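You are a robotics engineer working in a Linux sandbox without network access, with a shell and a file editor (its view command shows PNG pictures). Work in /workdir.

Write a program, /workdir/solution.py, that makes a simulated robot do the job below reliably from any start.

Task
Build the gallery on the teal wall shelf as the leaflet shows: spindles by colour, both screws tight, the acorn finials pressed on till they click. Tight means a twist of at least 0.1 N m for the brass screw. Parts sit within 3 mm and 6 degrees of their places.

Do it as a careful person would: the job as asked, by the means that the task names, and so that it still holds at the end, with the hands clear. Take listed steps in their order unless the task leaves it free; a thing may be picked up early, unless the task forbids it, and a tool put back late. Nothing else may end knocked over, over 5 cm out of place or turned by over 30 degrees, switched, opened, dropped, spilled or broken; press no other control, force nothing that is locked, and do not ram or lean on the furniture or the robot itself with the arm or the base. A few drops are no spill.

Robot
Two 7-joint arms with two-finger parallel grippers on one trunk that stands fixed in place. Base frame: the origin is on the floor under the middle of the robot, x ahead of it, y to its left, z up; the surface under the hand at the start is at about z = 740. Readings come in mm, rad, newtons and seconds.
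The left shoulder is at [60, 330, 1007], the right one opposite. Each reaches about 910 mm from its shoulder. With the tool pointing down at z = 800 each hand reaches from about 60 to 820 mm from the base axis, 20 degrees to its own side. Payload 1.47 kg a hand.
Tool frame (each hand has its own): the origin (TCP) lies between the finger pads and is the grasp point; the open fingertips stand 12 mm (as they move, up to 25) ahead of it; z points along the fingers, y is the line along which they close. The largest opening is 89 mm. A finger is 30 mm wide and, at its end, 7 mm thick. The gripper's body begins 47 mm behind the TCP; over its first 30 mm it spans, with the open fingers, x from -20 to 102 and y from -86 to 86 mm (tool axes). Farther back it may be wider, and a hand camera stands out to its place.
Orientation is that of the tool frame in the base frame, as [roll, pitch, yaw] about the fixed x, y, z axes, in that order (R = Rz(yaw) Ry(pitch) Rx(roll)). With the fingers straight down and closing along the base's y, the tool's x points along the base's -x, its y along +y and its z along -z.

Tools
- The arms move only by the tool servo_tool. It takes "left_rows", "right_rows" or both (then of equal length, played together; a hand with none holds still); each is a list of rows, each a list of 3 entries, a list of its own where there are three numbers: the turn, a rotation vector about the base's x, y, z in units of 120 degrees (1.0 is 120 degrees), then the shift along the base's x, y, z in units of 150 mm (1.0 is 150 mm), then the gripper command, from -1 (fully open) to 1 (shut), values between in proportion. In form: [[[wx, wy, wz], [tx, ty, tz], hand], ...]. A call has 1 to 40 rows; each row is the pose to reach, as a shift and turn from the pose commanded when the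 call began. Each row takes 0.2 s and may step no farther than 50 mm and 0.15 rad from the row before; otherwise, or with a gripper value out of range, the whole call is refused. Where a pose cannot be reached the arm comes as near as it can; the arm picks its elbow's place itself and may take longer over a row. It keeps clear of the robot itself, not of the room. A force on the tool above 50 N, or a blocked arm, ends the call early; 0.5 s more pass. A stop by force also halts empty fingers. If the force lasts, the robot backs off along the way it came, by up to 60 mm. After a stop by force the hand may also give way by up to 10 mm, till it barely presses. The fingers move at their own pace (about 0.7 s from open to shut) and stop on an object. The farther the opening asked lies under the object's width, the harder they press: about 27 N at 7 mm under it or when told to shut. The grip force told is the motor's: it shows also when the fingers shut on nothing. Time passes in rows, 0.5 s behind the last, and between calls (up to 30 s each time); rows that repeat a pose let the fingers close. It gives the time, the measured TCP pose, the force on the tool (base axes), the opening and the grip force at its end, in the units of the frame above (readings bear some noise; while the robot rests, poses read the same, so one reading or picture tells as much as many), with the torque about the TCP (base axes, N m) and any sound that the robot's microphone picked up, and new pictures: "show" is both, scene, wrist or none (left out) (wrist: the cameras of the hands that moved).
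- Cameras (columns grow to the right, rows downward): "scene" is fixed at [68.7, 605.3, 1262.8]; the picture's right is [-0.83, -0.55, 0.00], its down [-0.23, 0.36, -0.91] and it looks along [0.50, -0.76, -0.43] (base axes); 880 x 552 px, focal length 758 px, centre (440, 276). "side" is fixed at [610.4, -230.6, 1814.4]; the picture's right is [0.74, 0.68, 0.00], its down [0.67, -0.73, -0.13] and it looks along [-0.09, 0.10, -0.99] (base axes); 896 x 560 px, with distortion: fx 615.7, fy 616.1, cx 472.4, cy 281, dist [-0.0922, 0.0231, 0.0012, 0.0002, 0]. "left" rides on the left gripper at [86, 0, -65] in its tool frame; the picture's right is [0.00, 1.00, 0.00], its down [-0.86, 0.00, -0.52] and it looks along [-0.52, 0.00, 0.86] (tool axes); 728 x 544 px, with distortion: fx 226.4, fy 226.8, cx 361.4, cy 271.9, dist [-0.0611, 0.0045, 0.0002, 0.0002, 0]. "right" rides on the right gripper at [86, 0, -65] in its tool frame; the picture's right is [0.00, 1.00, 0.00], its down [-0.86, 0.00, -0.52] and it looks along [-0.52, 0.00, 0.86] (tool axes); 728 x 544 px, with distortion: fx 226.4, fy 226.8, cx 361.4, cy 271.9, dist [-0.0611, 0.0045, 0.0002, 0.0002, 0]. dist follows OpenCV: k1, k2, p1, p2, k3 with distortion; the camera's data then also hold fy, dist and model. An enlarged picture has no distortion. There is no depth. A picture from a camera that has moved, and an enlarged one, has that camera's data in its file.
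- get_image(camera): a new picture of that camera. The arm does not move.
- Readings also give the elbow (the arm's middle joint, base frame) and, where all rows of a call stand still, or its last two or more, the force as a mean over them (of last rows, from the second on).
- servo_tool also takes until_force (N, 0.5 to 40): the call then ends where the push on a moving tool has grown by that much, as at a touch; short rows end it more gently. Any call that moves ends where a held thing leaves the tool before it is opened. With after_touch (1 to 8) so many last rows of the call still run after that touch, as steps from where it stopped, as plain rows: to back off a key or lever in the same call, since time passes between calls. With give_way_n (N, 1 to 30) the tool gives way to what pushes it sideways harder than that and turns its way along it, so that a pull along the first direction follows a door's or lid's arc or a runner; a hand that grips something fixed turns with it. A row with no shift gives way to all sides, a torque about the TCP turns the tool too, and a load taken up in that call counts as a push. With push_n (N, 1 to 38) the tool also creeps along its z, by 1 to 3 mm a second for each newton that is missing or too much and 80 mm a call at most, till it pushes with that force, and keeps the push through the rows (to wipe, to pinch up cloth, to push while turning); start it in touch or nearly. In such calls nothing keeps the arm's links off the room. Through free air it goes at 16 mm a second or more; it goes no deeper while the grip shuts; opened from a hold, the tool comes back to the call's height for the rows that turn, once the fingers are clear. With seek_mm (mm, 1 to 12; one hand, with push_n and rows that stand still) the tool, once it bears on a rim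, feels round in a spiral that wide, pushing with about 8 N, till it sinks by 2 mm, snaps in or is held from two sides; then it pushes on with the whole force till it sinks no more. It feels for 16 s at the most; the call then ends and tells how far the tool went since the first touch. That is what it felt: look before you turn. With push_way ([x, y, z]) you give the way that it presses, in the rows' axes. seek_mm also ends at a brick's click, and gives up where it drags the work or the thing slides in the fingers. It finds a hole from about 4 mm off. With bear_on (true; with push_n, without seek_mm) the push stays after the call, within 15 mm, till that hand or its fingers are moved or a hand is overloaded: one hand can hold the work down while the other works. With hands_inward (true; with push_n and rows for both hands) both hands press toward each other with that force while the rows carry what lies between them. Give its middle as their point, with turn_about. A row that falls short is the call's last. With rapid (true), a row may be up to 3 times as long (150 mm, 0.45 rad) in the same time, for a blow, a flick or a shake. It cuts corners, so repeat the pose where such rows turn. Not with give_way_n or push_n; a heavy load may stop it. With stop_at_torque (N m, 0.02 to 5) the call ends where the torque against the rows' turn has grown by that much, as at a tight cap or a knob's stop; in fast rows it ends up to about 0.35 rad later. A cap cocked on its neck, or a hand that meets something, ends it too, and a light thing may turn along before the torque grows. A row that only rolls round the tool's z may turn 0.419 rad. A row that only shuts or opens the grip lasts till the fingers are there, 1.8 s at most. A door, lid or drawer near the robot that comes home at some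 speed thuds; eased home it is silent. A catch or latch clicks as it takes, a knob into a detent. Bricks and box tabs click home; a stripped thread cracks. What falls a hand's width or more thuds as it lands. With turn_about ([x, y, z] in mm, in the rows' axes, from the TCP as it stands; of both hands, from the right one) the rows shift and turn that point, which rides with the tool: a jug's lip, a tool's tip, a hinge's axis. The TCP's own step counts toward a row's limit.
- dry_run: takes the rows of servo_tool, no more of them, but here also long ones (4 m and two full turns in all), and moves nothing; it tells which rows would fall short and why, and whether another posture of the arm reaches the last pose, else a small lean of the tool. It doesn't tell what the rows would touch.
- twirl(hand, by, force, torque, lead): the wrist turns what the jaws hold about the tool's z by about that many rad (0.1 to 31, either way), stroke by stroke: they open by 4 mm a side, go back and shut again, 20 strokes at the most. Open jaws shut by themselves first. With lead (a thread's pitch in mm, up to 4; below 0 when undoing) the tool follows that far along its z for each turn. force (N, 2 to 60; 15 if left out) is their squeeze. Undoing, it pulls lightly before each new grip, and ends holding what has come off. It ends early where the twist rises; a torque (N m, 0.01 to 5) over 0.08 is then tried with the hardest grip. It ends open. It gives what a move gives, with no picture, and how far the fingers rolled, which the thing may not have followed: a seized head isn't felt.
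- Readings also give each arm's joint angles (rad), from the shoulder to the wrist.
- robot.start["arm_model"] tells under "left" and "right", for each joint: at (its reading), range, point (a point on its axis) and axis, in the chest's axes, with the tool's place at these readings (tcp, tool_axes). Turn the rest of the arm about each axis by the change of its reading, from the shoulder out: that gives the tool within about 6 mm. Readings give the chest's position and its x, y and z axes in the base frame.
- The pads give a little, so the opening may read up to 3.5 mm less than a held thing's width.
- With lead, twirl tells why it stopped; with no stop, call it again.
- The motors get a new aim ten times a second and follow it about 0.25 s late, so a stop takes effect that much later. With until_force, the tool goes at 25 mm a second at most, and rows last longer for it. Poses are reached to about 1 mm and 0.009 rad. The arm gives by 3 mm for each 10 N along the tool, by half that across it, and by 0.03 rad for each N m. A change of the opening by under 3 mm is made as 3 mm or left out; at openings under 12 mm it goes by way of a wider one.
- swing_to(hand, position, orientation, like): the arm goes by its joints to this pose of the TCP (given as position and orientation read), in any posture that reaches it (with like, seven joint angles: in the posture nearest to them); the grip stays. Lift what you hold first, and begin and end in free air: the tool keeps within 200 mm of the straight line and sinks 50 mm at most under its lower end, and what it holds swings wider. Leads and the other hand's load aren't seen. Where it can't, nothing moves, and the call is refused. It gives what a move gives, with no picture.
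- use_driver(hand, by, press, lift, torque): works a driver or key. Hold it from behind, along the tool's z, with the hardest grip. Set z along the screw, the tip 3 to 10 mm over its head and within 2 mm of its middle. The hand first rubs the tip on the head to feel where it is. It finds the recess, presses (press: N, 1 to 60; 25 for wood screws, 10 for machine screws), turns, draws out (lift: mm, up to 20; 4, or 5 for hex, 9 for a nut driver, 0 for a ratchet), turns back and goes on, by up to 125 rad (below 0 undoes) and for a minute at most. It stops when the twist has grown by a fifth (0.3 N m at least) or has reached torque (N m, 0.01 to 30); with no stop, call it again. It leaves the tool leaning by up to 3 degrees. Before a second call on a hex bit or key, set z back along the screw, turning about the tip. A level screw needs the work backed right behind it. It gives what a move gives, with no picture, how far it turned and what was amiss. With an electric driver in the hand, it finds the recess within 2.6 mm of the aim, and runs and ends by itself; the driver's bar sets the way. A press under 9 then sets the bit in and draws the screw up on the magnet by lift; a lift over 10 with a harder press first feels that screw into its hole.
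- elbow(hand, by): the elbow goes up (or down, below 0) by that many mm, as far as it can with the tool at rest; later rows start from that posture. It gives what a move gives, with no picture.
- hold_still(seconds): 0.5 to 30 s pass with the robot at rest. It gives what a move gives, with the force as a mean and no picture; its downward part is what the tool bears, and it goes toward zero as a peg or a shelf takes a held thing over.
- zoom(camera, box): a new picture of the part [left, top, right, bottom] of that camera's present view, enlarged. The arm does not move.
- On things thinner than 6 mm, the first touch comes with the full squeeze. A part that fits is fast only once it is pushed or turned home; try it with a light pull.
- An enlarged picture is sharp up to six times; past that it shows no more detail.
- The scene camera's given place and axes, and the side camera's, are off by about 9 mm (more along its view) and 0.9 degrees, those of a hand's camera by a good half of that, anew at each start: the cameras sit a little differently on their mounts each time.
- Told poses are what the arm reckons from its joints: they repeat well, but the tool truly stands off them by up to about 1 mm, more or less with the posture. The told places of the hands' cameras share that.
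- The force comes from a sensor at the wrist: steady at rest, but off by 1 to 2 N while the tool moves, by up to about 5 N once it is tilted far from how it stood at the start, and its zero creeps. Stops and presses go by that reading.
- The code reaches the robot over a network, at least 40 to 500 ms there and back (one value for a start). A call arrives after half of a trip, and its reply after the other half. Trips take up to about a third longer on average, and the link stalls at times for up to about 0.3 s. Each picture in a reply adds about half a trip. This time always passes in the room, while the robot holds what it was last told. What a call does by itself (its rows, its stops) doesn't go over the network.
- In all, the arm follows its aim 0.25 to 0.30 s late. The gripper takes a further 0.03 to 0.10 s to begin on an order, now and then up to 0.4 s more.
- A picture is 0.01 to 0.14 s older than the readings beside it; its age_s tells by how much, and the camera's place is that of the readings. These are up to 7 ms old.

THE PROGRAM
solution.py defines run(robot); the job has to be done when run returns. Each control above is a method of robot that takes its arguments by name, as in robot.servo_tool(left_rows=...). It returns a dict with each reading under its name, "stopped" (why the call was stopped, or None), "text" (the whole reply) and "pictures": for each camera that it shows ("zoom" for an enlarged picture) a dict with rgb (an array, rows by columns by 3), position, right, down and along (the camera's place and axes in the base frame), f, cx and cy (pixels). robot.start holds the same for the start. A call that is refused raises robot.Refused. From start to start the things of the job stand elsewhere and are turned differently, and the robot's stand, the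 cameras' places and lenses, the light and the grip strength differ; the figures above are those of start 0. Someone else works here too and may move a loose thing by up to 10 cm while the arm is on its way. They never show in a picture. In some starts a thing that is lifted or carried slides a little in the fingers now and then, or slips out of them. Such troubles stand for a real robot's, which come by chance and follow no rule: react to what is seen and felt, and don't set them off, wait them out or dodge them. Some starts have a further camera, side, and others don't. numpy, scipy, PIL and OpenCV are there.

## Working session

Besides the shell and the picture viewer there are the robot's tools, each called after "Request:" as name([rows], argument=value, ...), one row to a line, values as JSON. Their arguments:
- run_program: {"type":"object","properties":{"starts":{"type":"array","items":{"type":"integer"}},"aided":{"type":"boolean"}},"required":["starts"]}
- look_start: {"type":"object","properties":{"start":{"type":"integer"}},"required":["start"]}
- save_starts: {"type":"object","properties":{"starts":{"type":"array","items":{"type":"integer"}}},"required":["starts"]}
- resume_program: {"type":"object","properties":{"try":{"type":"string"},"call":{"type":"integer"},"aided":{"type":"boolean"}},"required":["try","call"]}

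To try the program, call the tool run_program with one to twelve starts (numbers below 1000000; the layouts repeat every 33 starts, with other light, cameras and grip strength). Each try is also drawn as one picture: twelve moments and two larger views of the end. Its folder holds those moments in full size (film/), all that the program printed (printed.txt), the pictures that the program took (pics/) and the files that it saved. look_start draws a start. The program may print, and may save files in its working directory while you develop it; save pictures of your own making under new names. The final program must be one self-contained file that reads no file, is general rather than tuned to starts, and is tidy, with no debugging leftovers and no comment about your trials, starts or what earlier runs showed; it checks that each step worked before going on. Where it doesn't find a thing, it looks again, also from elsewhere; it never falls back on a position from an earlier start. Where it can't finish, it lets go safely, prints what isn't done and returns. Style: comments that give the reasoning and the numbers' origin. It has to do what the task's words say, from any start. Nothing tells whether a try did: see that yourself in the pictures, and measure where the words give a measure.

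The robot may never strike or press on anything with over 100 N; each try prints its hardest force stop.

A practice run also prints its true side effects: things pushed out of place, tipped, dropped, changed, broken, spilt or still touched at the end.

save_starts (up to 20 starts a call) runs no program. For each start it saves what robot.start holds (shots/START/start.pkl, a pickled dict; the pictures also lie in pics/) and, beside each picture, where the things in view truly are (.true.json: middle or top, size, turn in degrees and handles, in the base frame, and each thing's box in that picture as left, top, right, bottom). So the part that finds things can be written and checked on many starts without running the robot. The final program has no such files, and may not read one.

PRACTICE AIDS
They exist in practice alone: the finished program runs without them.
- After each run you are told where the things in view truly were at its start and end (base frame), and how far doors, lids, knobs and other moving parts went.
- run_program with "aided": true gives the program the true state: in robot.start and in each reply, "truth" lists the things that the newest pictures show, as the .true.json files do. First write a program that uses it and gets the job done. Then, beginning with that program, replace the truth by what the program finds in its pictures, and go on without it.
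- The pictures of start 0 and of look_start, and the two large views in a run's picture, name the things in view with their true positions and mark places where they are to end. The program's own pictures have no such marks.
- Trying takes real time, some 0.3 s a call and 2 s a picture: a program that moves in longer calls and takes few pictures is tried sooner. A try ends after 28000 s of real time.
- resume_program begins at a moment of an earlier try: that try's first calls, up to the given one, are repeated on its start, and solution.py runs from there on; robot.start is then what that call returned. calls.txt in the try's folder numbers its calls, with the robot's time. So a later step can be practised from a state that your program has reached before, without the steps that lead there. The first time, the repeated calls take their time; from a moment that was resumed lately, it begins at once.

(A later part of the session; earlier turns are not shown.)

```bash
cd /workdir && cat src/a_head.py src/b_shapes.py
```

```text
"""Builds the gallery on the teal shelf in the order of the leaflet.

Posts, ferrules, spindles (blue, orange, yellow, orange, blue), rail, screws, finials.

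Everything is found with the two hand cameras, by laying the edges of a measured model of each
part over the pictures. The shelf is also the target on which both cameras are calibrated. For each
part a planner picks a hand and a grip that fit at both ends of the move; the part is measured again
just before it is gripped, and once more in the hand together with its seat, so that neither a moved
part nor a slide in the fingers nor the arm's own error ends up in the result.

Lengths are in mm, angles in rad unless they say otherwise, poses are 4 x 4 matrices.
"""
import functools
import itertools

import cv2
import numpy as np
from scipy.optimize import least_squares
from scipy.spatial.transform import Rotation

EX, EY, UP = np.eye(3)
DEG = np.pi / 180


class Trouble(Exception):
    """A step did not work out; whoever asked for it looks again and may try anew."""


def unit(v):
    return v / (np.linalg.norm(v, axis=-1, keepdims=True) + 1e-12)


def rz(a):
    c, s, o = np.cos(a), np.sin(a), np.zeros(np.shape(a))
    return np.stack([c, -s, o, s, c, o, o, o, o + 1], -1).reshape(np.shape(a) + (3, 3))


def ry(a):
    c, s, o = np.cos(a), np.sin(a), np.zeros(np.shape(a))
    return np.stack([c, o, s, o, o + 1, o, -s, o, c], -1).reshape(np.shape(a) + (3, 3))


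def turn(vector):
    return Rotation.from_rotvec(vector).as_matrix()


def turn_between(a, b):
    """The rotation vector, in base axes, that takes pose a's orientation to pose b's."""
    return Rotation.from_matrix(b[:3, :3] @ a[:3, :3].T).as_rotvec()


def frame(rotation=np.eye(3), origin=(0, 0, 0)):
    pose = np.eye(4)
    pose[:3, :3], pose[:3, 3] = rotation, origin
    return pose


def apply(pose, points):
    return np.asarray(points, float) @ pose[:3, :3].T + pose[:3, 3]


def shifted(pose, shift):
    return frame(pose[:3, :3], pose[:3, 3] + shift)


def turned(pose, vector, pivot):
    rotation = turn(vector)
    return frame(rotation, pivot - rotation @ pivot) @ pose


def blend(a, b, share):
    return frame(turn(share * turn_between(a, b)) @ a[:3, :3], a[:3, 3] + share * (b[:3, 3] - a[:3, 3]))


def angle_between(a, b):
    return float(np.arccos(np.clip(unit(a) @ unit(b), -1, 1)))


def azimuth(v):
    return float(np.arctan2(v[1], v[0]))


def tool_axes(yaw, tilt=0.0):
    """Fingers down, the camera side toward `yaw`; a tilt above 0 lifts the camera side."""
    return rz(yaw) @ ry(-tilt) @ np.diag([1.0, -1, -1])


inverse = np.linalg.inv


# ---------------------------------------------------------------------------------------------
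# Shapes: coarse solids to keep clear of, and exact edges to lay over pictures
# ---------------------------------------------------------------------------------------------

class Solids:
    """A set of boxes and upright drums, each with a pose and half sizes."""

    def __init__(self, poses=np.zeros((0, 4, 4)), halves=np.zeros((0, 3)), drums=np.zeros(0, bool)):
        self.poses, self.halves, self.drums = poses, halves, drums

    def __add__(self, other):
        return Solids(np.concatenate([self.poses, other.poses]), np.concatenate([self.halves, other.halves]),
                      np.concatenate([self.drums, other.drums]))

    def moved(self, pose):
        return Solids(pose @ self.poses, self.halves, self.drums)

    def grown(self, margin):
        return Solids(self.poses, self.halves + margin, self.drums)

    def local(self, points):
        return (points[None] - self.poses[:, None, :3, 3]) @ self.poses[:, :3, :3]

    def distances(self, points):
        """Signed distance of each point (columns) from each solid (rows)."""
        q = np.abs(self.local(points))
        q[self.drums, :, 0] = np.hypot(q[self.drums, :, 0], q[self.drums, :, 1])
        q[self.drums, :, 1] = 0
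        q -= self.halves[:, None]
        return np.sqrt((np.maximum(q, 0) ** 2).sum(2)) + np.minimum(q.max(2), 0)

    def distance(self, points):
        return self.distances(points).min(0, initial=1e4)

    def near(self, point, radius):
        keep = self.distances(point[None])[:, 0] < radius
        return Solids(self.poses[keep], self.halves[keep], self.drums[keep])

    def hide(self, points, eye):
        """Which points cannot be seen from the eye (one, or one for each). Drums count as their boxes."""
        start = self.local(points)
        way = self.local(np.atleast_2d(eye)) - start
        way[np.abs(way) < 1e-9] = 1e-9
        a, b = (-self.halves[:, None] - start) / way, (self.halves[:, None] - start) / way
        enter, leave = np.minimum(a, b).max(2), np.maximum(a, b).min(2)
        return ((enter < leave) & (leave > 0) & (enter < 1)).any(0)

    def skin(self, step):
        """Points all over the boxes' faces, at most `step` apart."""
        points = []
        for pose, half in zip(self.poses, self.halves):
            grid = np.stack(np.meshgrid(*[np.linspace(-h, h, int(np.ceil(2 * h / step)) + 1) for h in half]), -1)
            grid = grid.reshape(-1, 3)
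            points.append(apply(pose, grid[(np.abs(grid) > half - 1e-6).any(1)]))
        return np.concatenate(points)


def box(x, y, z):
    low, high = np.array([x, y, z], float).T
    return Solids(frame(origin=(low + high) / 2)[None], np.abs(high - low)[None] / 2, np.array([False]))


def drum(radius, z):
    return Solids(frame(origin=(0, 0, np.mean(z)))[None], np.array([[radius, radius, (z[1] - z[0]) / 2]]),
                  np.array([True]))


def bar(start, end, half_width, half_thickness):
    """A box between two points of the y-z plane, `half_width` to each side along x."""
    start, end = np.array([0, *start], float), np.array([0, *end], float)
    along = unit(end - start)
    pose = frame(np.stack([EX, np.cross(along, EX), along], 1), (start + end) / 2)
    return Solids(pose[None], np.array([[half_width, half_thickness, np.linalg.norm(end - start) / 2]]),
                  np.array([False]))


def edges(points, tangents, normal_a, normal_b, sharp):
    """Short pieces of edge, one a row: middle, direction times length, both faces' normals, sharp or not."""
    columns = [np.broadcast_to(c, np.shape(points)) for c in (points, tangents, normal_a, normal_b)]
    return np.hstack(columns + [np.full((len(points), 1), float(sharp))])


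def line_edges(start, end, normal_a, normal_b, step=1.5):
    start, end = np.array(start, float), np.array(end, float)
    count = max(1, round(np.linalg.norm(end - start) / step))
    points = start + (np.arange(count)[:, None] + 0.5) / count * (end - start)
    return edges(points, (end - start) / count, normal_a, normal_b, True)


def box_edges(x, y, z, step=1.5):
    bounds, found = np.array([x, y, z], float), []
    for along, i, j in itertools.product(range(3), (0, 1), (0, 1)):
        a, b = (along + 1) % 3, (along + 2) % 3
        start, end = bounds[:, 0].copy(), bounds[:, 1].copy()
        start[a] = end[a] = bounds[a, i]
        start[b] = end[b] = bounds[b, j]
        found.append(line_edges(start, end, np.eye(3)[a] * (2 * i - 1), np.eye(3)[b] * (2 * j - 1), step))
    return np.vstack(found)


def rim_edges(centre, radius, facing=UP, count=24):
    """The rim of a round hole in a face that looks up or down."""
    ring = rz(np.arange(count) * 2 * np.pi / count)
    return edges(centre + ring[:, :, 0] * radius, ring[:, :, 1] * radius * 2 * np.pi / count, facing, facing, True)


def square_rim_edges(centre, half):
    corners = centre + half * np.array([[1, 1, 0], [-1, 1, 0], [-1, -1, 0], [1, -1, 0]])
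    return np.vstack([line_edges(corners[i - 1], corners[i], UP, UP) for i in range(4)])


def turned_edges(profile, count=40):
    """Edges of a turned part, from its (radius, height) profile that runs from the foot to the top."""
    pitch = 2 * np.pi / count
    profile = np.array([(0, profile[0][1]), *profile, (0, profile[-1][1])], float)
    ways = np.diff(profile, axis=0)
    normals = unit(np.stack([ways[:, 1], 0 * ways[:, 1], -ways[:, 0]], 1))
    ring, before, after = (rz((np.arange(count) + k) * pitch) for k in (0, -0.5, 0.5))
    found = []
    for i in range(1, len(profile) - 1):
        radius, height = profile[i]
        found.append(edges(after @ [radius, 0, height], after[:, :, 1] * radius * pitch, after @ normals[i - 1],
                           after @ normals[i], angle_between(normals[i - 1], normals[i]) > 55 * DEG))
        pieces = max(1, round(np.hypot(*ways[i]) / 1.5)) if i < len(profile) - 2 else 0
        for k in range(pieces):
            radius, height = profile[i] + (k + 0.5) / pieces * ways[i]
            found.append(edges(ring @ [radius, 0, height], ring @ [ways[i, 0], 0, ways[i, 1]] / pieces,
                               before @ normals[i], after @ normals[i], False))
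    return np.vstack(found)


class Shape:
    """A thing's geometry in its own frame. A turned part has a profile about its z axis.

    `points` lie on its edges and surface, `core` well inside it, where its colour can be read.
    """

    def __init__(self, solids, *edge_sets, profile=None):
        self.solids = solids
        self.profile = None if profile is None else np.array(profile, float)
        self.edges = np.vstack(edge_sets + (() if profile is None else (turned_edges(profile),)))
        self.normals = np.stack([self.edges[:, 6:9], self.edges[:, 9:12]])
        self.levels = (self.normals * self.edges[:, :3]).sum(2)
        self.low, self.high = self.edges[:, :3].min(0), self.edges[:, :3].max(0)
        self.middle = (self.low + self.high) / 2
        self.radius = float(np.linalg.norm(self.high - self.low) / 2)
        self.points = self.edges[np.unique(np.round(self.edges[:, :3] / 3), axis=0, return_index=True)[1], :3]
        if profile is None:
            self.core = Solids(solids.poses[:1], solids.halves[:1] - 3.5, solids.drums[:1]).skin(self.radius / 8)
        else:
            heights = np.linspace(self.low[2] + 2, self.high[2] - 2, 24)
            radii = 0.7 * np.interp(heights, self.profile[:, 1], self.profile[:, 0])
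            self.core = rz(2.4 * np.arange(24))[:, :, 0] * radii[:, None] + heights[:, None] * UP

    def blocks(self, points, ways):
        """Whether the shape's body lies along those ways from the points."""
        if self.profile is None:
            return self.solids.grown(-0.3).hide(points + ways, points + 2 * self.radius * ways)
        ray = points[:, None] + ways[:, None] * (1.5 * (1.3 * self.radius) ** np.linspace(0, 1, 16))[:, None]
        radius = np.interp(ray[..., 2], self.profile[:, 1], self.profile[:, 0], left=0, right=0)
        return (np.hypot(ray[..., 0], ray[..., 1]) < radius - 0.25).any(1)

    def edges_seen_from(self, eye):
        """The rows of `edges` that make the outline or are sharp and in sight; the eye is in the shape's frame."""
        a, b = (self.normals @ eye - self.levels) / np.linalg.norm(eye - self.middle)
        seen = self.edges[(a * b < 0) | ((self.edges[:, 12] > 0) & (np.maximum(a, b) > 0.1))]
        return seen[~self.blocks(seen[:, :3], unit(eye - seen[:, :3]))]

    def stand_out(self, seen, eye):
        """Which of these edges must show: holes' rims, and those that have the background behind them."""
        return (seen[:, 6:9] == seen[:, 9:12]).all(1) | ~self.blocks(seen[:, :3], unit(seen[:, :3] - eye))


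# All sizes were measured in calibrated close-ups. A part's origin is the middle of its foot and its
# z axis points up once it is built in. The shelf's origin is the middle hole in its top face, with
# x toward the backboard and y along the row of holes.
PITCH, POST_Y = 44.0, 135.0
SHELF_HEIGHT, RECESS, TENON, POST_LENGTH, RAIL_HEIGHT = 20.0, 3.0, 15.0, 85.0, 16.0
FERRULE_HEIGHT, SPINDLE_PIN, SHANK, SCREW_LENGTH = 14.0, 25.0, 22.0, 27.0

SHELF = Shape(
    sum((box((76, 87), (-y, y), (0, z)) for y, z in ((160, 37), (135, 45), (110, 52), (80, 59), (45, 65))),
        box((-23, 87), (-160, 160), (-SHELF_HEIGHT, 0))),
    *(rim_edges((0, i * PITCH, 0), 11.53, count=32) for i in range(-2, 3)),
    *(rim_edges((0, i * PITCH, -RECESS), 4.7, count=16) for i in range(-2, 3)),
    *(square_rim_edges((0, y, 0), 6.75) for y in (-POST_Y, POST_Y)),
    *(line_edges((-23, y, 0), (70, y, 0), UP, UP, 3) for y in (-160, 160)),
    line_edges((-23, -160, 0), (-23, 160, 0), UP, UP, 3))
POST = Shape(
    box((-11, 11), (-11, 11), (TENON, POST_LENGTH)) + box((-6.5, 6.5), (-6.5, 6.5), (0, TENON)),
    box_edges((-10.85, 10.85), (-10.85, 10.85), (TENON + 0.15, POST_LENGTH - 0.15)),
    box_edges((-6.4, 6.4), (-6.4, 6.4), (0.1, TENON + 2)), rim_edges((0, 0, POST_LENGTH), 3.2, count=16))
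FERRULE = Shape(
    drum(11, (0, FERRULE_HEIGHT)), rim_edges((0, 0, FERRULE_HEIGHT), 5.3), rim_edges((0, 0, 0), 5.3, -UP),
    profile=[(11, 0), (11, FERRULE_HEIGHT)])
SPINDLE = Shape(
    drum(4.5, (0, 91)) + drum(9, (SPINDLE_PIN, 62)) + drum(7, (62, 85)),
    profile=[(3.5, 0), (4.45, 1), (4.45, 25), (8.5, 25.01), (8.5, 29), (5.5, 33), (9, 44), (9, 50), (8.4, 56),
             (5, 71), (7, 75.5), (5, 79.5), (7, 82.5), (7, 84.5), (4, 84.51), (4, 88), (2, 91)])
RAIL = Shape(
    box((-12, 12), (-152, 152), (0, RAIL_HEIGHT)), box_edges((-12, 12), (-152, 152), (0, RAIL_HEIGHT), 2.5),
    *(rim_edges((0, y, RAIL_HEIGHT), 3.3, count=20) for y in (-POST_Y, POST_Y)))
SCREW = Shape(
    drum(3, (0, SHANK)) + drum(5.7, (SHANK, SCREW_LENGTH)),
    profile=[(2.1, 0), (2.9, 1.2), (2.9, SHANK), (5.5, SHANK + 0.01), (5.5, 25.3), (4.2, SCREW_LENGTH)])
FINIAL = Shape(
    drum(11, (0, 9)) + drum(9.8, (9, 25)) + drum(5, (25, 29)), rim_edges((0, 0, 0), 6.6, -UP),
    profile=[(10.6, 0), (10.6, 8.7), (6.7, 11), (9.1, 15), (9.6, 17), (9.1, 19), (6.5, 24.8), (4.2, 27.2), (0.8, 29)])

DRIVER = Shape(
    drum(3, (0, 97)) + drum(16.5, (97, 201)),
    profile=[(1, 0), (2.7, 3), (2.7, 97), (10, 98), (12.7, 104), (12, 120), (16, 145), (16, 193), (8, 201)])
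LEAFLET = Shape(  # an A3 card that leans back by 30 degrees; here it stands upright, its face toward -x
    box((0, 8), (-240, 240), (0, 297)), box_edges((0, 0.1), (-210, 210), (0, 297), 6))

# The board with the blocks that are fixed on it: two spindle racks, the post rack and the screw block.
BOARD_THICKNESS = 9.0
BOARD_BOXES = [((-165, 165), (-400, 400), (0, 9)), ((-87.7, -51.7), (215, 375), (9, 35)),
               ((-17.7, 18.3), (245, 350), (9, 35)), ((60.3, 100.3), (240, 350), (9, 24)),
               ((22.3, 48.3), (-290, -205), (9, 24))]
BOARD = Shape(sum((box(*bounds) for bounds in BOARD_BOXES), Solids()), *(box_edges(*bounds, 6) for bounds in BOARD_BOXES))


def finger_tip(opening):
    """How far the fingertips stand ahead of the TCP: they swing on 55 mm links (checked by touch)."""
    return np.sqrt(55.0 ** 2 - (opening / 2 - 8.5) ** 2) - 30.0


FINGER_HALF_WIDTH, FINGER_CORNER, PAD_LENGTH = 16.0, 3.0, 40.0
HAND_BODY = (box((-21, 24), (-50, 50), (-75, -46)) + box((-32, 34), (-52, 52), (-140, -75))
             + box((-53, -32), (-20, 20), (-124, -84)) + box((-42, 42), (-42, 42), (-215, -140))
             + box((-14, 14), (-14, 14), (-14, 14)).moved(frame(ry(-31 * DEG), (94, 0, -79)))
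             + box((-30, 30), (-6, 6), (-6, 6)).moved(frame(ry(-33 * DEG), (60, 0, -108))))


def finger_solids(opening):
    """Both fingers in the tool frame: their plates, and what carries the plates."""
    tip, half = finger_tip(opening), opening / 2
    corner = (np.interp(opening, (10, 40, 89), (53, 66, 82)), np.interp(opening, (10, 40, 89), (-44, -51, -69)))
    plate = box((-FINGER_HALF_WIDTH, FINGER_HALF_WIDTH), (half, half + 7), (tip - 41, tip))
    links = (box((-8.5, 8.5), (half + 7, half + 13.5), (tip - 42, tip - 8.5))
             + box((-14, 14), (half + 2, half + 18), (tip - 70, tip - 41))
             + bar((half + 11, tip - 47), corner, 7.5, 7) + bar(corner, (42, -80), 7.5, 7))
    flip = frame(rz(np.pi))
    return plate + plate.moved(flip), links + links.moved(flip)
```

```bash
cd /workdir && cat src/c_vision.py
```

```text
# ---------------------------------------------------------------------------------------------
# Vision: pictures, and fitting a shape's edges to them
# ---------------------------------------------------------------------------------------------

TABLE_GUESS = 740.0  # the height given for the work surface, used until the shelf has been touched


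def camera_pose(picture):
    axes = np.stack([picture["right"], picture["down"], picture["along"]], 1)
    return frame(Rotation.from_matrix(axes).as_matrix(), picture["position"])


def to_lab(rgb):
    return cv2.cvtColor(rgb.astype(np.float32) / 255, cv2.COLOR_RGB2Lab)


def log_tone(rgb):
    """Logarithms of red over green, blue over green, and green. Shade leaves the first two as they are."""
    logs = np.log(rgb.astype(np.float32) + 4)
    return np.stack([logs[..., 0] - logs[..., 1], logs[..., 2] - logs[..., 1], logs[..., 1]], -1)


def white_balance(rgb):
    """Gains that make this picture grey on the whole, as the room, the table and the hand are."""
    red, blue, _ = np.median(log_tone(rgb), (0, 1))
    gains = np.exp([-red, 0, -blue])
    return gains / gains.min()


def likeness(tone, colour):
    """How well tones fit a colour, from 0 to 1; the colour is a middle tone and its spread."""
    middle, spread = np.float32(colour)
    return np.exp(-(((tone - middle) / spread) ** 2).sum(-1))


def sample(image, pixels):
    pixels = pixels.astype(np.float32)
    return cv2.remap(image, pixels[..., 0], pixels[..., 1], cv2.INTER_LINEAR, borderMode=cv2.BORDER_REPLICATE)


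class View:
    """An enlarged (so undistorted) picture of a hand camera, with the hand as it stood."""

    def __init__(self, picture, arm):
        self.rgb, self.f = np.minimum(picture["rgb"] * arm.mount.gains, 255).astype(np.uint8), picture["f"]
        self.centre = np.array([picture["cx"], picture["cy"]]) - 0.5
        self.size = np.array(self.rgb.shape[1::-1])
        self.mount = arm.mount
        self.told, self.told_tool = camera_pose(picture), arm.told_pose
        self.opening = arm.opening
        self.lab = cv2.GaussianBlur(to_lab(self.rgb), (0, 0), 0.8)

    def tone(self):
        """The picture's log tones, the third being by how much a small patch outshines what is around it."""
        tone = log_tone(cv2.GaussianBlur(self.rgb, (0, 0), 1.0))
        side = int(45 * self.f / max(self.eye[2] - TABLE_GUESS, 60))  # 45 mm is wider than any small part
        tone[..., 2] = np.minimum(cv2.morphologyEx(tone[..., 2].copy(), cv2.MORPH_TOPHAT, np.ones((side, side))), 0.4)
        return tone

    @property
    def pose(self):
        return shifted(self.told, self.mount.offset) @ self.mount.correction

    @property
    def tool(self):
        return shifted(self.told_tool, self.mount.offset)

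    @property
    def eye(self):
        return self.pose[:3, 3]

    @property
    def hand(self):
        plates, links = finger_solids(self.opening)
        return (plates.grown(0.4) + links.grown(1) + box((-21, 28), (-54, 54), (-120, -45))).moved(self.tool)

    def project(self, points):
        local = apply(inverse(self.pose), points)
        return local[..., :2] / np.maximum(local[..., 2:], 1) * self.f + self.centre

    def shows(self, points, border=4):
        pixels = self.project(points)
        return ((pixels > border) & (pixels < self.size - 1 - border)).all(-1)

    def onto(self, pixels, height):
        """Where the rays through these pixels come down to that height."""
        rays = np.c_[(pixels - self.centre) / self.f, np.ones(len(pixels))] @ self.pose[:3, :3].T
        return self.eye + rays * (height - self.eye[2]) / np.minimum(rays[:, 2:], -0.01)

    def scale(self, point):
        """Pixels to a millimetre at that point."""
        return self.f / max((point - self.eye) @ self.pose[:3, 2], 1)

    def outline(self, shape, pose, others=Solids()):
        """The shape's edges that this picture shows: points and tangents in the base frame, and their rows."""
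        seen = shape.edges_seen_from(apply(inverse(pose), self.eye))
        seen = seen[self.shows(apply(pose, seen[:, :3]))]
        points = apply(pose, seen[:, :3])
        keep = ~(self.hand + others).hide(points + unit(self.eye - points), self.eye)
        return points[keep], seen[keep, 3:6] @ pose[:3, :3].T, seen[keep]

    def match(self, points, tangents, reach):
        """Looks across each piece of edge, `reach` mm to each side, for the picture's edge.

        Gives for each piece how its image moves across the edge as the point moves (px per mm), how
        far off the picture's edge lies (px), its contrast and the piece's length (px).
        """
        pixels = self.project(points)
        along = self.project(points + tangents / 2) - self.project(points - tangents / 2)
        length, along = np.linalg.norm(along, axis=1), unit(along)
        across = along @ [[0, 1], [-1, 0]]
        slope = np.stack([((self.project(points + 0.01 * e) - pixels) * across).sum(1) * 100 for e in np.eye(3)], 1)
        span = max(2.0, reach * self.scale(points.mean(0)))
        steps = np.arange(-np.ceil(span) - 1.5, np.ceil(span) + 1.6, 0.5)
        line = pixels[:, None] + steps[:, None] * across[:, None]
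        colours = sum(sample(self.lab, line + k * along[:, None]) for k in (-2, -1, 0, 1, 2)) / 5
        # Colour counts for more than lightness, which shadows and highlights change as well.
        contrast = np.linalg.norm((colours[:, 4:] - colours[:, :-4]) * (1, 1.5, 1.5), axis=2)
        steps, rows = steps[2:-2], np.arange(len(points))
        before, here, after = contrast[:, :-2], contrast[:, 1:-1], contrast[:, 2:]
        merit = np.sqrt(here) * ((here >= before) & (here > after)) * np.exp(-(steps[1:-1] / span) ** 2)
        best = merit.argmax(1)
        before, here, after = before[rows, best], here[rows, best], after[rows, best]
        offset = steps[1:-1][best] + 0.25 * (before - after) / np.minimum(before - 2 * here + after, -1e-6)
        found = merit[rows, best] > 0
        return slope, np.where(found, offset, span), np.where(found, here, 0), length


EDGE_CONTRAST = 2.5  # Lab units over two pixels; grain and wood figure stay under it


def edge_weights(contrast, length):
    return np.clip(contrast / EDGE_CONTRAST - 0.7, 0, 1) * np.minimum(length / 4, 1)


def robust_step(jacobian, offsets, weights, tolerance, prior):
    """One Gauss-Newton step in units of the prior's spread; edges beyond the tolerance fade out."""
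    step = np.zeros(len(prior))
    for _ in range(5):
        w = weights / (1 + ((offsets - jacobian @ step) / tolerance) ** 2) ** 2
        step = np.linalg.solve(jacobian.T @ (jacobian * w[:, None]) + np.eye(len(prior)),
                               jacobian.T @ (w * offsets) - prior)
    return step


def fit(shape, guess, views, spread, reach=2.0, axes=np.eye(3), others=Solids(), pivot=None):
    """The pose near the guess at which the shape's edges meet the pictures' edges.

    `spread` says how far the guess may be off: three shifts and three turns along `axes`.
    """
    spread, state, pose = np.array(spread, float), np.zeros(6), guess
    pivot = apply(guess, shape.middle) if pivot is None else pivot
    for span in reach * np.array([1, 0.7, 0.5, 0.35, 0.25, 0.2]):
        rows = []
        for view in views:
            points, tangents, _ = view.outline(shape, pose, others)
            if len(points) > 5:
                slope, offsets, contrast, length = view.match(points, tangents, span)
                lever = np.cross(points - pivot - axes @ (state * spread)[:3], slope)
                tolerance = np.full(len(points), max(0.8, 0.5 * span * view.scale(pivot)))
                rows.append((np.hstack([slope @ axes, lever @ axes]) * spread, offsets,
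                             edge_weights(contrast, length), tolerance))
        if not rows:
            break
        state += robust_step(*map(np.concatenate, zip(*rows)), state)
        change = state * spread
        pose = shifted(turned(guess, axes @ change[3:], pivot), axes @ change[:3])
    return pose


def agreement(shape, pose, views, others=Solids(), tolerance=0.35):
    """The share of the shape's edges that the pictures bear out, and those edges' length in mm.

    An edge between two faces of one colour counts if it shows, but is not missed if it doesn't.
    """
    good = total = 0.0
    for view in views:
        points, tangents, seen = view.outline(shape, pose, others)
        if len(points) > 5:
            scale = view.scale(points.mean(0))
            _, offsets, contrast, length = view.match(points, tangents, 2 * tolerance)
            credit = (np.abs(offsets) < max(1.2, tolerance * scale)) * np.clip(contrast / EDGE_CONTRAST - 0.8, 0, 1)
            good += (length * credit).sum() / scale
            total += (length * np.maximum(credit, shape.stand_out(seen, apply(inverse(pose), view.eye)))).sum() / scale
    return good / max(total, 1e-6), total


class Plan:
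    """Pictures laid flat on a level plane, where moving a thing only shifts its outline.

    One picture shows a whole thing as its camera sees it. Several agree only about what lies in the plane.
    """

    def __init__(self, views, centre, half, step, skip=Solids()):
        self.views, self.centre, self.step = views, np.array(centre, float), step
        self.eye = views[0].eye if len(views) == 1 else self.centre + 1e5 * UP
        self.count = int(half / step)
        ticks = np.arange(-self.count, self.count + 1) * step
        self.grid = self.centre + np.stack(np.meshgrid(ticks, ticks, [0.0], indexing="ij"), -1)[:, :, 0]
        wanted = skip.distance(self.grid.reshape(-1, 3)).reshape(self.grid.shape[:2]) > 0
        self.shown = [view.shows(self.grid) & wanted for view in views]
        self.likenesses = {}

    def flat(self, view, image):
        blur = 0.4 * self.step * view.scale(self.centre)
        return sample(cv2.GaussianBlur(image, (0, 0), blur) if blur > 1 else image, view.project(self.grid))

    def strength(self):
        """For eight directions: how clear an edge of that direction is at or next to each cell, 0 to 1."""
        best = np.zeros((8,) + self.grid.shape[:2], np.float32)
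        for view, shown in zip(self.views, self.shown):
            lab = self.flat(view, view.lab) * np.float32([1, 1.5, 1.5])
            dx, dy = cv2.Sobel(lab, -1, 0, 1) / 4, cv2.Sobel(lab, -1, 1, 0) / 4
            xx, xy, yy = (dx * dx).sum(2), (dx * dy).sum(2), (dy * dy).sum(2)
            angle = np.float32(np.arange(8) * np.pi / 8)[:, None, None]
            power = np.sqrt(np.maximum(xx * np.cos(angle) ** 2 + xy * np.sin(2 * angle) + yy * np.sin(angle) ** 2, 0))
            best = np.maximum(best, (power - 1.5 * np.roll(power, 4, 0) - 1) * shown)
        return np.stack([cv2.dilate(clear / (clear + 5), np.ones((2, 2))) for clear in best])

    def likeness(self, colour):
        if colour not in self.likenesses:
            self.likenesses[colour] = np.max([likeness(self.flat(view, view.tone), colour) * shown
                                              for view, shown in zip(self.views, self.shown)], 0)
        return self.likenesses[colour]

    def cells(self, points):
        flat = self.eye + (points - self.eye) * (self.centre[2] - self.eye[2]) / np.minimum(points[:, 2:] - self.eye[2], -1)
        return (flat - self.centre)[:, :2] / self.step + self.count

    def in_plane(self, points):
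        return np.abs(points[:, 2] - self.centre[2]) < (np.inf if len(self.views) == 1 else 16)

    def gather(self, maps, cells, r):
        """The mean of the maps at their cells, for each shift of all the cells by up to r."""
        total = np.zeros((2 * r + 1, 2 * r + 1), np.float32)
        inside = (np.abs(np.round(cells) - self.count) <= self.count - r).all(1).tolist()
        for values, (i, j) in itertools.compress(zip(maps, np.round(cells).astype(int).tolist()), inside):
            total += values[i - r:i + r + 1, j - r:j + r + 1]
        return total / max(len(cells), 1)

    def slide(self, shape, pose, radius, colour=None, pieces=64):
        """Slides the shape by up to `radius` to where its edges and colour fit best; gives the fit and the pose."""
        seen = shape.edges_seen_from(apply(inverse(pose), self.eye))
        seen = seen[self.in_plane(apply(pose, seen[:, :3]))]
        points, tangents = apply(pose, seen[:, :3]), seen[:, 3:6] @ pose[:3, :3].T
        ways = self.cells(points + tangents / 2) - self.cells(points - tangents / 2)
        lengths = np.cumsum(np.linalg.norm(ways, axis=1))
        chosen = np.searchsorted(lengths, (np.arange(pieces) + 0.5) / pieces * lengths[-1])
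        directions = np.round(np.arctan2(ways[chosen, 1], ways[chosen, 0]) / (np.pi / 8) + 4).astype(int) % 8
        r = int(radius / self.step)
        total = self.gather([self.strength[k] for k in directions], self.cells(points[chosen]) + 0.5, r)
        if colour is not None:
            core = apply(pose, shape.core)
            core = core[self.in_plane(core)]
            total *= 0.2 + 0.8 * self.gather(itertools.repeat(self.likeness(colour)), self.cells(core), r)
        i, j = np.unravel_index(total.argmax(), total.shape)
        gain = self.step * (self.eye[2] - points[:, 2].mean()) / (self.eye[2] - self.centre[2])
        return float(total[i, j]), shifted(pose, gain * np.array([i - r, j - r, 0]))

    def search(self, shape, guesses, radius, colour=None, pieces=64):
        """Slides each guess; gives their fits and poses, the best first."""
        return sorted((self.slide(shape, guess, radius, colour, pieces) for guess in guesses), key=lambda found: -found[0])


def blobs(mask):
    """The connected patches of a mask as arrays of cell indices, the largest first."""
    count, labels, stats, _ = cv2.connectedComponentsWithStats(mask.astype(np.uint8))
    found = []
    for k in 1 + np.argsort(-stats[1:, 4]):
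        left, top, width, height, _ = stats[k]
        found.append(np.argwhere(labels[top:top + height, left:left + width] == k) + (top, left))
    return found
```

```bash
cd /workdir && cat src/d_arm.py
```

```text
# ---------------------------------------------------------------------------------------------
# The arms
# ---------------------------------------------------------------------------------------------

# The links with all joints at 0 and the joints' ranges, from robot.start["arm_model"].
UPPER_ARM, FOREARM, WRIST = np.array([[52.5, 0, 293.0], [-77.5, 0, 342.5], [-76.0, 0, 246.8]])
JOINT_LOW = np.array([-3.054, -2.024, -3.054, -0.052, -3.054, -1.658, -3.054])
JOINT_HIGH = np.array([3.054, 2.059, 3.054, 3.159, 3.054, 3.106, 3.054])
STRETCHED = np.arctan2(52.5, 293.0) + np.arctan2(77.5, 342.5)  # the elbow joint with the arm straight
FULL_OPENING = 88.8


class Mount:
    """One hand's calibration: its camera's error, the arm's against the other arm, and the colour gains."""

    def __init__(self, gains):
        self.correction, self.offset, self.gains = np.eye(4), np.zeros(3), gains


_hand_points = {}


def hand_points(opening):
    """Points all over the hand (tool frame), and the gap that each is to keep from other things.

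    The finger plates must work right down on a surface, so they are modelled closely, round corners
    and all; the rest is known less well and keeps more room.
    """
    key = round(opening)
    if key not in _hand_points:
        plates, links = finger_solids(opening)
        fine = plates.skin(4.1)
        corner = np.array([FINGER_HALF_WIDTH, finger_tip(opening)]) - FINGER_CORNER
        beyond = np.stack([np.abs(fine[:, 0]), fine[:, 2]], 1) - corner
        sharp = (beyond > 0).all(1)
        fine[sharp, 0] -= 0.3 * FINGER_CORNER * np.sign(fine[sharp, 0])
        fine[sharp, 2] -= 0.3 * FINGER_CORNER
        groups = [(fine, 0.0), (links.skin(8), 2.0), (HAND_BODY.skin(14), 5.0)]
        _hand_points[key] = (np.concatenate([g for g, _ in groups]),
                             np.concatenate([np.full(len(g), gap) for g, gap in groups]))
    return _hand_points[key]


def hand_room(pose, opening, solids):
    """How much room the hand has at this pose, beyond the gaps it should keep."""
    points, gaps = hand_points(opening)
    near = solids.near(apply(pose, (20, 0, -90)), 190)
    return float((near.distance(apply(pose, points)) - gaps).min())


class Arm:
    """One arm: its kinematics, its moves and its camera. Poses are in the frame common to both arms."""

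    def __init__(self, robot, name):
        self.robot, self.name = robot, name
        self.side = 1 if name == "left" else -1
        self.shoulder = np.array(robot.start["arm_model"][name]["point"][0]) + robot.start["chest position"]
        self.lens = robot.start["pictures"][name]
        self.mount = Mount(white_balance(self.lens["rgb"]))
        self.reading = robot.start
        self.aim = self.told_pose  # the pose last commanded, from which servo rows count
        self.grip = FULL_OPENING  # the opening last commanded
        self.load = np.zeros((0, 3))  # points of what the hand holds, in the tool frame
        self.camera = inverse(self.told_pose) @ camera_pose(self.lens)

    # ----- readings

    def value(self, what):
        return np.array(self.reading[f"{self.name}_{what}"], float)

    @property
    def told_pose(self):
        return frame(Rotation.from_euler("xyz", self.value("orientation")).as_matrix(), self.value("position"))

    @property
    def pose(self):
        return shifted(self.told_pose, self.mount.offset)

    @property
    def joints(self):
        return self.value("joint angles")

    @property
    def opening(self):
        return float(self.value("gripper_width"))

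    # ----- kinematics

    def forward(self, q):
        """The tool's pose at these joint angles, and the places of elbow and wrist."""
        s = -self.side
        upper = rz(s * q[0]) @ ry(q[1]) @ rz(s * q[2])
        fore = upper @ ry(q[3])
        last = fore @ rz(s * q[4]) @ ry(q[5])
        elbow = self.shoulder + self.mount.offset + upper @ UPPER_ARM
        wrist = elbow + fore @ FOREARM
        return frame(last @ rz(s * q[6] + np.pi), wrist + last @ WRIST), elbow, wrist

    def postures(self, pose):
        """Joint angles that reach the pose, in closed form for each of many angles of the last joint."""
        s = -self.side
        q7 = np.linspace(JOINT_LOW[6], JOINT_HIGH[6], 120)
        last = pose[:3, :3] @ rz(-np.pi - s * q7)
        reach = pose[:3, 3] - last @ WRIST - self.shoulder - self.mount.offset
        a, b = np.linalg.norm(UPPER_ARM), np.linalg.norm(FOREARM)
        bend = ((reach ** 2).sum(1) - a * a - b * b) / (2 * a * b)
        q4 = np.arccos(np.clip(bend, -1, 1)) + STRETCHED
        seen = ry(-q4) @ UPPER_ARM + FOREARM  # shoulder to wrist, in the forearm's frame
        # The forearm lies square to joint 6, at a known angle to the line from shoulder to wrist.
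        hinge = last[:, :, 1]
        flat = reach - hinge * (reach * hinge).sum(1, keepdims=True)
        cos = seen[:, 2] / np.linalg.norm(flat, axis=1)
        ok = (np.abs(bend) < 1) & (np.abs(cos) < 1)
        q4, q7, last, reach, seen, hinge, flat, cos = (v[ok] for v in (q4, q7, last, reach, seen, hinge, flat, cos))
        found = []
        for swivel in (1, -1):
            z = unit(flat) * cos[:, None] + swivel * np.cross(hinge, unit(flat)) * np.sqrt(1 - cos ** 2)[:, None]
            x = (reach - seen[:, 2:] * z) / seen[:, :1]
            fore = np.stack([x, np.cross(z, x), z], -1)
            upper, wrist = fore @ ry(-q4), fore.transpose(0, 2, 1) @ last
            q5, q6 = np.arctan2(-wrist[:, 0, 1], wrist[:, 1, 1]), np.arctan2(-wrist[:, 2, 0], wrist[:, 2, 2])
            for lean in (1, -1):
                q1 = np.arctan2(lean * upper[:, 1, 2], lean * upper[:, 0, 2])
                q2 = lean * np.arccos(np.clip(upper[:, 2, 2], -1, 1))
                q3 = np.arctan2(lean * upper[:, 2, 1], -lean * upper[:, 2, 0])
                found.append(np.stack([s * q1, q2, s * q3, q4, s * q5, q6, q7], 1))
        found = np.concatenate(found)
        return found[((found > JOINT_LOW + 0.06) & (found < JOINT_HIGH - 0.06)).all(1)]

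    @staticmethod
    def strain(q):
        """How awkward postures are: elbow swung out or low, arm stretched or folded, joints near their ends."""
        q = np.atleast_2d(q)
        ends = np.maximum(0.35 - np.minimum(q - JOINT_LOW, JOINT_HIGH - q), 0).sum(1)
        return (0.6 * np.abs(q[:, 2]) + 0.25 * np.abs(q[:, 4]) + 0.5 * np.maximum(np.abs(q[:, 0]) - 1.0, 0) + 6 * ends
                + 4 * np.maximum(STRETCHED + 0.5 - q[:, 3], 0) + 3 * np.maximum(-0.5 - q[:, 5], 0))

    def posture(self, pose, near=None, pull=0.15):
        """The easiest posture for the pose and its cost; `pull` is the price of a radian away from `near`."""
        q = self.postures(pose)
        if not len(q):
            return None, np.inf
        cost = self.strain(q)
        if near is not None:
            cost = cost + pull * np.linalg.norm(q - near, axis=1)
        return q[cost.argmin()], float(cost.min())

    def link_room(self, q, solids):
        """Room about the forearm and wrist (50 mm in radius), also from the hand's own camera."""
        pose, elbow, wrist = self.forward(q)
        share = np.linspace(0, 1, 9)[:, None]
        forearm = elbow + share * (wrist - elbow)
        points = np.vstack([forearm, wrist + share[::2] * (apply(pose, (0, 0, -230)) - wrist)])
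        to_camera = np.linalg.norm(forearm - apply(pose, (94, 0, -79)), axis=1).min() - 75
        return min(float(solids.distance(points).min()) - 55, to_camera)

    # ----- moves

    def call(self, control, **arguments):
        try:
            self.reading = {**self.reading, **getattr(self.robot, control)(**arguments)}
        except self.robot.Refused as refusal:
            raise Trouble(f"{control} was refused: {refusal}") from None
        return self.reading

    def servo(self, poses, **options):
        """Leads the tool through the poses, one a row; tells whether something ended the call early."""
        rows = []
        for pose in poses:
            told = shifted(pose, -self.mount.offset)
            rows.append([(turn_between(self.aim, told) / (120 * DEG)).tolist(),
                         ((told[:3, 3] - self.aim[:3, 3]) / 150).tolist(), 1 - 2 * self.grip / FULL_OPENING])
        stopped = self.call("servo_tool", **{f"{self.name}_rows": rows}, **options)["stopped"]
        self.aim = self.told_pose if stopped or "push_n" in options else told
        return bool(stopped)

    @property
    def aimed(self):
        return shifted(self.aim, self.mount.offset)

    def line(self, goal, step=35.0, **options):
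        """A straight move with `step` mm a row; tells whether it was ended early."""
        start = self.aimed
        count = np.ceil(max(np.linalg.norm(goal[:3, 3] - start[:3, 3]) / step,
                            np.linalg.norm(turn_between(start, goal)) / 0.13, 1))
        count = int(min(count, 40))
        return self.servo([blend(start, goal, (i + 1) / count) for i in range(count)], **options)

    def move(self, goal, step=35.0, **options):
        """A straight move that has to arrive."""
        stopped = self.line(goal, step, **options)
        miss = np.linalg.norm(self.pose[:3, 3] - goal[:3, 3]) + 100 * np.linalg.norm(turn_between(self.pose, goal))
        if stopped or miss > 5:
            self.aim = self.told_pose
            raise Trouble(f"the {self.name} hand did not arrive: {self.reading['stopped'] or 'out of reach'}")

        self.grip = float(np.clip(opening, 0, FULL_OPENING))
        self.servo([self.aimed])

    def swing(self, goal, q):
        told = shifted(goal, -self.mount.offset)
        self.call("swing_to", hand=self.name, position=told[:3, 3].tolist(), like=q.tolist(),
                  orientation=Rotation.from_matrix(told[:3, :3]).as_euler("xyz").tolist())
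        self.aim = told
        if self.reading["stopped"]:
            self.aim = self.told_pose
            raise Trouble(f"the {self.name} arm was stopped: {self.reading['stopped']}")

    def room(self, pose, solids):
        """The room of the hand and of its load at this pose."""
        opening = self.opening if len(self.load) else self.grip
        return min(hand_room(pose, opening, solids), float(solids.distance(apply(pose, self.load)).min(initial=1e4)))

    def line_is_clear(self, start, goal, solids, margin):
        """Whether a straight move keeps the margin, or at least the room that its tighter end has."""
        count = int(max(np.linalg.norm(goal[:3, 3] - start[:3, 3]) / 12,
                        np.linalg.norm(turn_between(start, goal)) / 0.1)) + 2
        rooms = [self.room(blend(start, goal, share), solids) for share in np.linspace(0, 1, count)]
        return min(rooms) >= min(margin, rooms[0] - 0.5, rooms[-1] - 0.5)

    def follow(self, start, goal, q):
        """The posture in which a straight move from posture q ends, or None if the arm cannot make it."""
        count = int(max(np.linalg.norm(goal[:3, 3] - start[:3, 3]) / 40,
                        np.linalg.norm(turn_between(start, goal)) / 0.2)) + 2
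        for share in np.linspace(0, 1, count)[1:]:
            options = self.postures(blend(start, goal, share))
            if not len(options):
                return None
            # With the upper arm near upright, joints 1 and 3 can stand in for each other.
            change = options - q
            size = np.abs(change[:, [1, 3, 5, 6]]).sum(1) + np.abs(change[:, 0] + change[:, 2]) + 0.3 * np.abs(change[:, 2])
            if size.min() > 1.3:
                return None
            q = options[size.argmin()]
        return q

    def raised(self, pose, q, level):
        """The pose lifted to that level, drawn in toward the shoulder as far as reach demands."""
        if pose[2, 3] >= level:
            return pose, q
        inward = unit((self.shoulder - pose[:3, 3]) * (1, 1, 0))
        for draw in (0, 20, 45, 80):
            high = shifted(pose, (level - pose[2, 3]) * UP + draw * inward)
            q_high = self.follow(pose, high, q)
            if q_high is not None and (q_high[3] > STRETCHED + 0.25 or draw == 80):
                return high, q_high
        return None, None

    def swings(self, q_start, q_end):
        """Postures along a joint move, so close that swing_to's own limits leave each leg as it is."""
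        path = np.array([self.forward(q)[0][:3, 3] for q in np.linspace(q_start, q_end, 9)])
        bulge = np.linalg.norm(path - np.linspace(path[0], path[-1], 9), axis=1).max()
        if bulge < 120 and path[:, 2].min() > min(path[0, 2], path[-1, 2]) - 30:
            return [q_end]
        middle = (q_start + q_end) / 2
        return self.swings(q_start, middle) + self.swings(middle, q_end)

    def travel(self, goal, q_goal, solids, margin=14.0):
        """Goes to a pose in free air: straight if that is short and clear, else up, by the joints, and down."""
        start, q_start = self.aimed, self.joints
        if np.linalg.norm(turn_between(start, goal)) < 0.8 and np.linalg.norm(goal[:3, 3] - start[:3, 3]) < 200:
            q = self.follow(start, goal, q_start)
            if (q is not None and self.strain(q)[0] < self.strain(q_goal)[0] + 0.7
                    and self.line_is_clear(start, goal, solids, margin)):
                return self.move(goal)
        lowest = min(start[2, 3], goal[2, 3])
        for level in lowest + np.array([0, 25, 50, 80, 110, 150, 200, 260]):
            (up, q_up), (over, q_over) = self.raised(start, q_start, level), self.raised(goal, q_goal, level)
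            if up is None or over is None:
                continue
            path = np.linspace(q_up, q_over, int(np.abs(q_over - q_up).max() / 0.05) + 3)
            if (all(self.room(self.forward(q)[0], solids) > margin and self.link_room(q, solids) > 0 for q in path)
                    and self.line_is_clear(start, up, solids, 4) and self.line_is_clear(over, goal, solids, 4)):
                if up is not start:
                    self.move(up)
                for q in self.swings(q_up, q_over):
                    self.swing(self.forward(q)[0], q)
                if over is not goal:
                    self.move(goal)
                return None
        raise Trouble(f"no free way for the {self.name} hand")

    # ----- the camera

    def eye_pose(self, pose):
        return pose @ self.camera @ self.mount.correction

    def look(self, points):
        """An enlarged picture that takes in these points, as far as the camera's field allows."""
        local = apply(inverse(self.eye_pose(self.pose)), points)
        flat = np.clip(local[:, :2] / np.maximum(local[:, 2:], 1), -1.8, 1.8)
        square = (flat ** 2).sum(1, keepdims=True)
        k1, k2 = self.lens["dist"][:2] if self.lens.get("dist") is not None else (0, 0)
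        pixels = flat * (1 + k1 * square + k2 * square ** 2) * self.lens["f"] + (self.lens["cx"], self.lens["cy"])
        size = np.array(self.lens["rgb"].shape[1::-1], float)
        low, high = np.clip(pixels.min(0), 0, size), np.clip(pixels.max(0), 0, size)
        half = size / 2 * np.clip(((high - low) / size).max(), 1 / 6, 1)  # six times is the last sharp step
        middle = np.clip((low + high) / 2, half, size - half)
        reply = self.call("zoom", camera=self.name, box=np.r_[middle - half, middle + half].tolist())
        return View(reply["pictures"]["zoom"], self)

    def look_at(self, centre, radius):
        return self.look(centre + radius * np.vstack([self.eye_pose(self.pose)[:3, :2].T * s for s in (1, -1)]))

    def lookout(self, eye, target, solids, yaws=np.arange(24) * 15 * DEG, margin=15.0):
        """The easiest pose, and posture, that has the camera at `eye` and the target clear of the fingers."""
        options = []
        for yaw, off_axis in itertools.product(yaws, (12 * DEG, 0.0, 24 * DEG)):
            # The fingers come into the picture 10 degrees below its middle, so the target goes above that.
            along = unit(target - eye)
            right = unit(np.cross(along, -(rz(yaw) @ EX)) * -1)
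            camera = frame(np.stack([right, np.cross(along, right), along], 1) @ turn(-off_axis * EX), eye)
            pose = camera @ inverse(self.camera @ self.mount.correction)
            q, cost = self.posture(pose, self.joints, pull=0.35)
            if q is not None:
                options.append((cost + 2 * abs(off_axis - 12 * DEG), pose, q))
        for _, pose, q in sorted(options, key=lambda option: option[0]):
            if self.room(pose, solids) > margin and self.link_room(q, solids) > 0:
                return pose, q
        return None, None

    def look_from_above(self, target, height, solids, **options):
        """Brings the camera over the target, or as nearly so as the arm can."""
        inward = unit((self.shoulder - target) * (1, 1, 0))
        for lean, rise in itertools.product((0, 0.15, 0.3, 0.5), (1, 1.3)):
            pose, q = self.lookout(target + rise * height * (UP + lean * inward), target, solids, **options)
            if pose is not None:
                return self.travel(pose, q, solids)
        raise Trouble(f"the {self.name} camera cannot get over that place")

    def park(self, solids):
        """Out to its own side, clear of the other arm and of the work."""
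        pose = frame(tool_axes(self.side * 60 * DEG), self.shoulder + (230, self.side * 290, 20))
        if np.linalg.norm(self.pose[:3, 3] - pose[:3, 3]) > 30:
            self.travel(pose, self.posture(pose)[0], solids)
```

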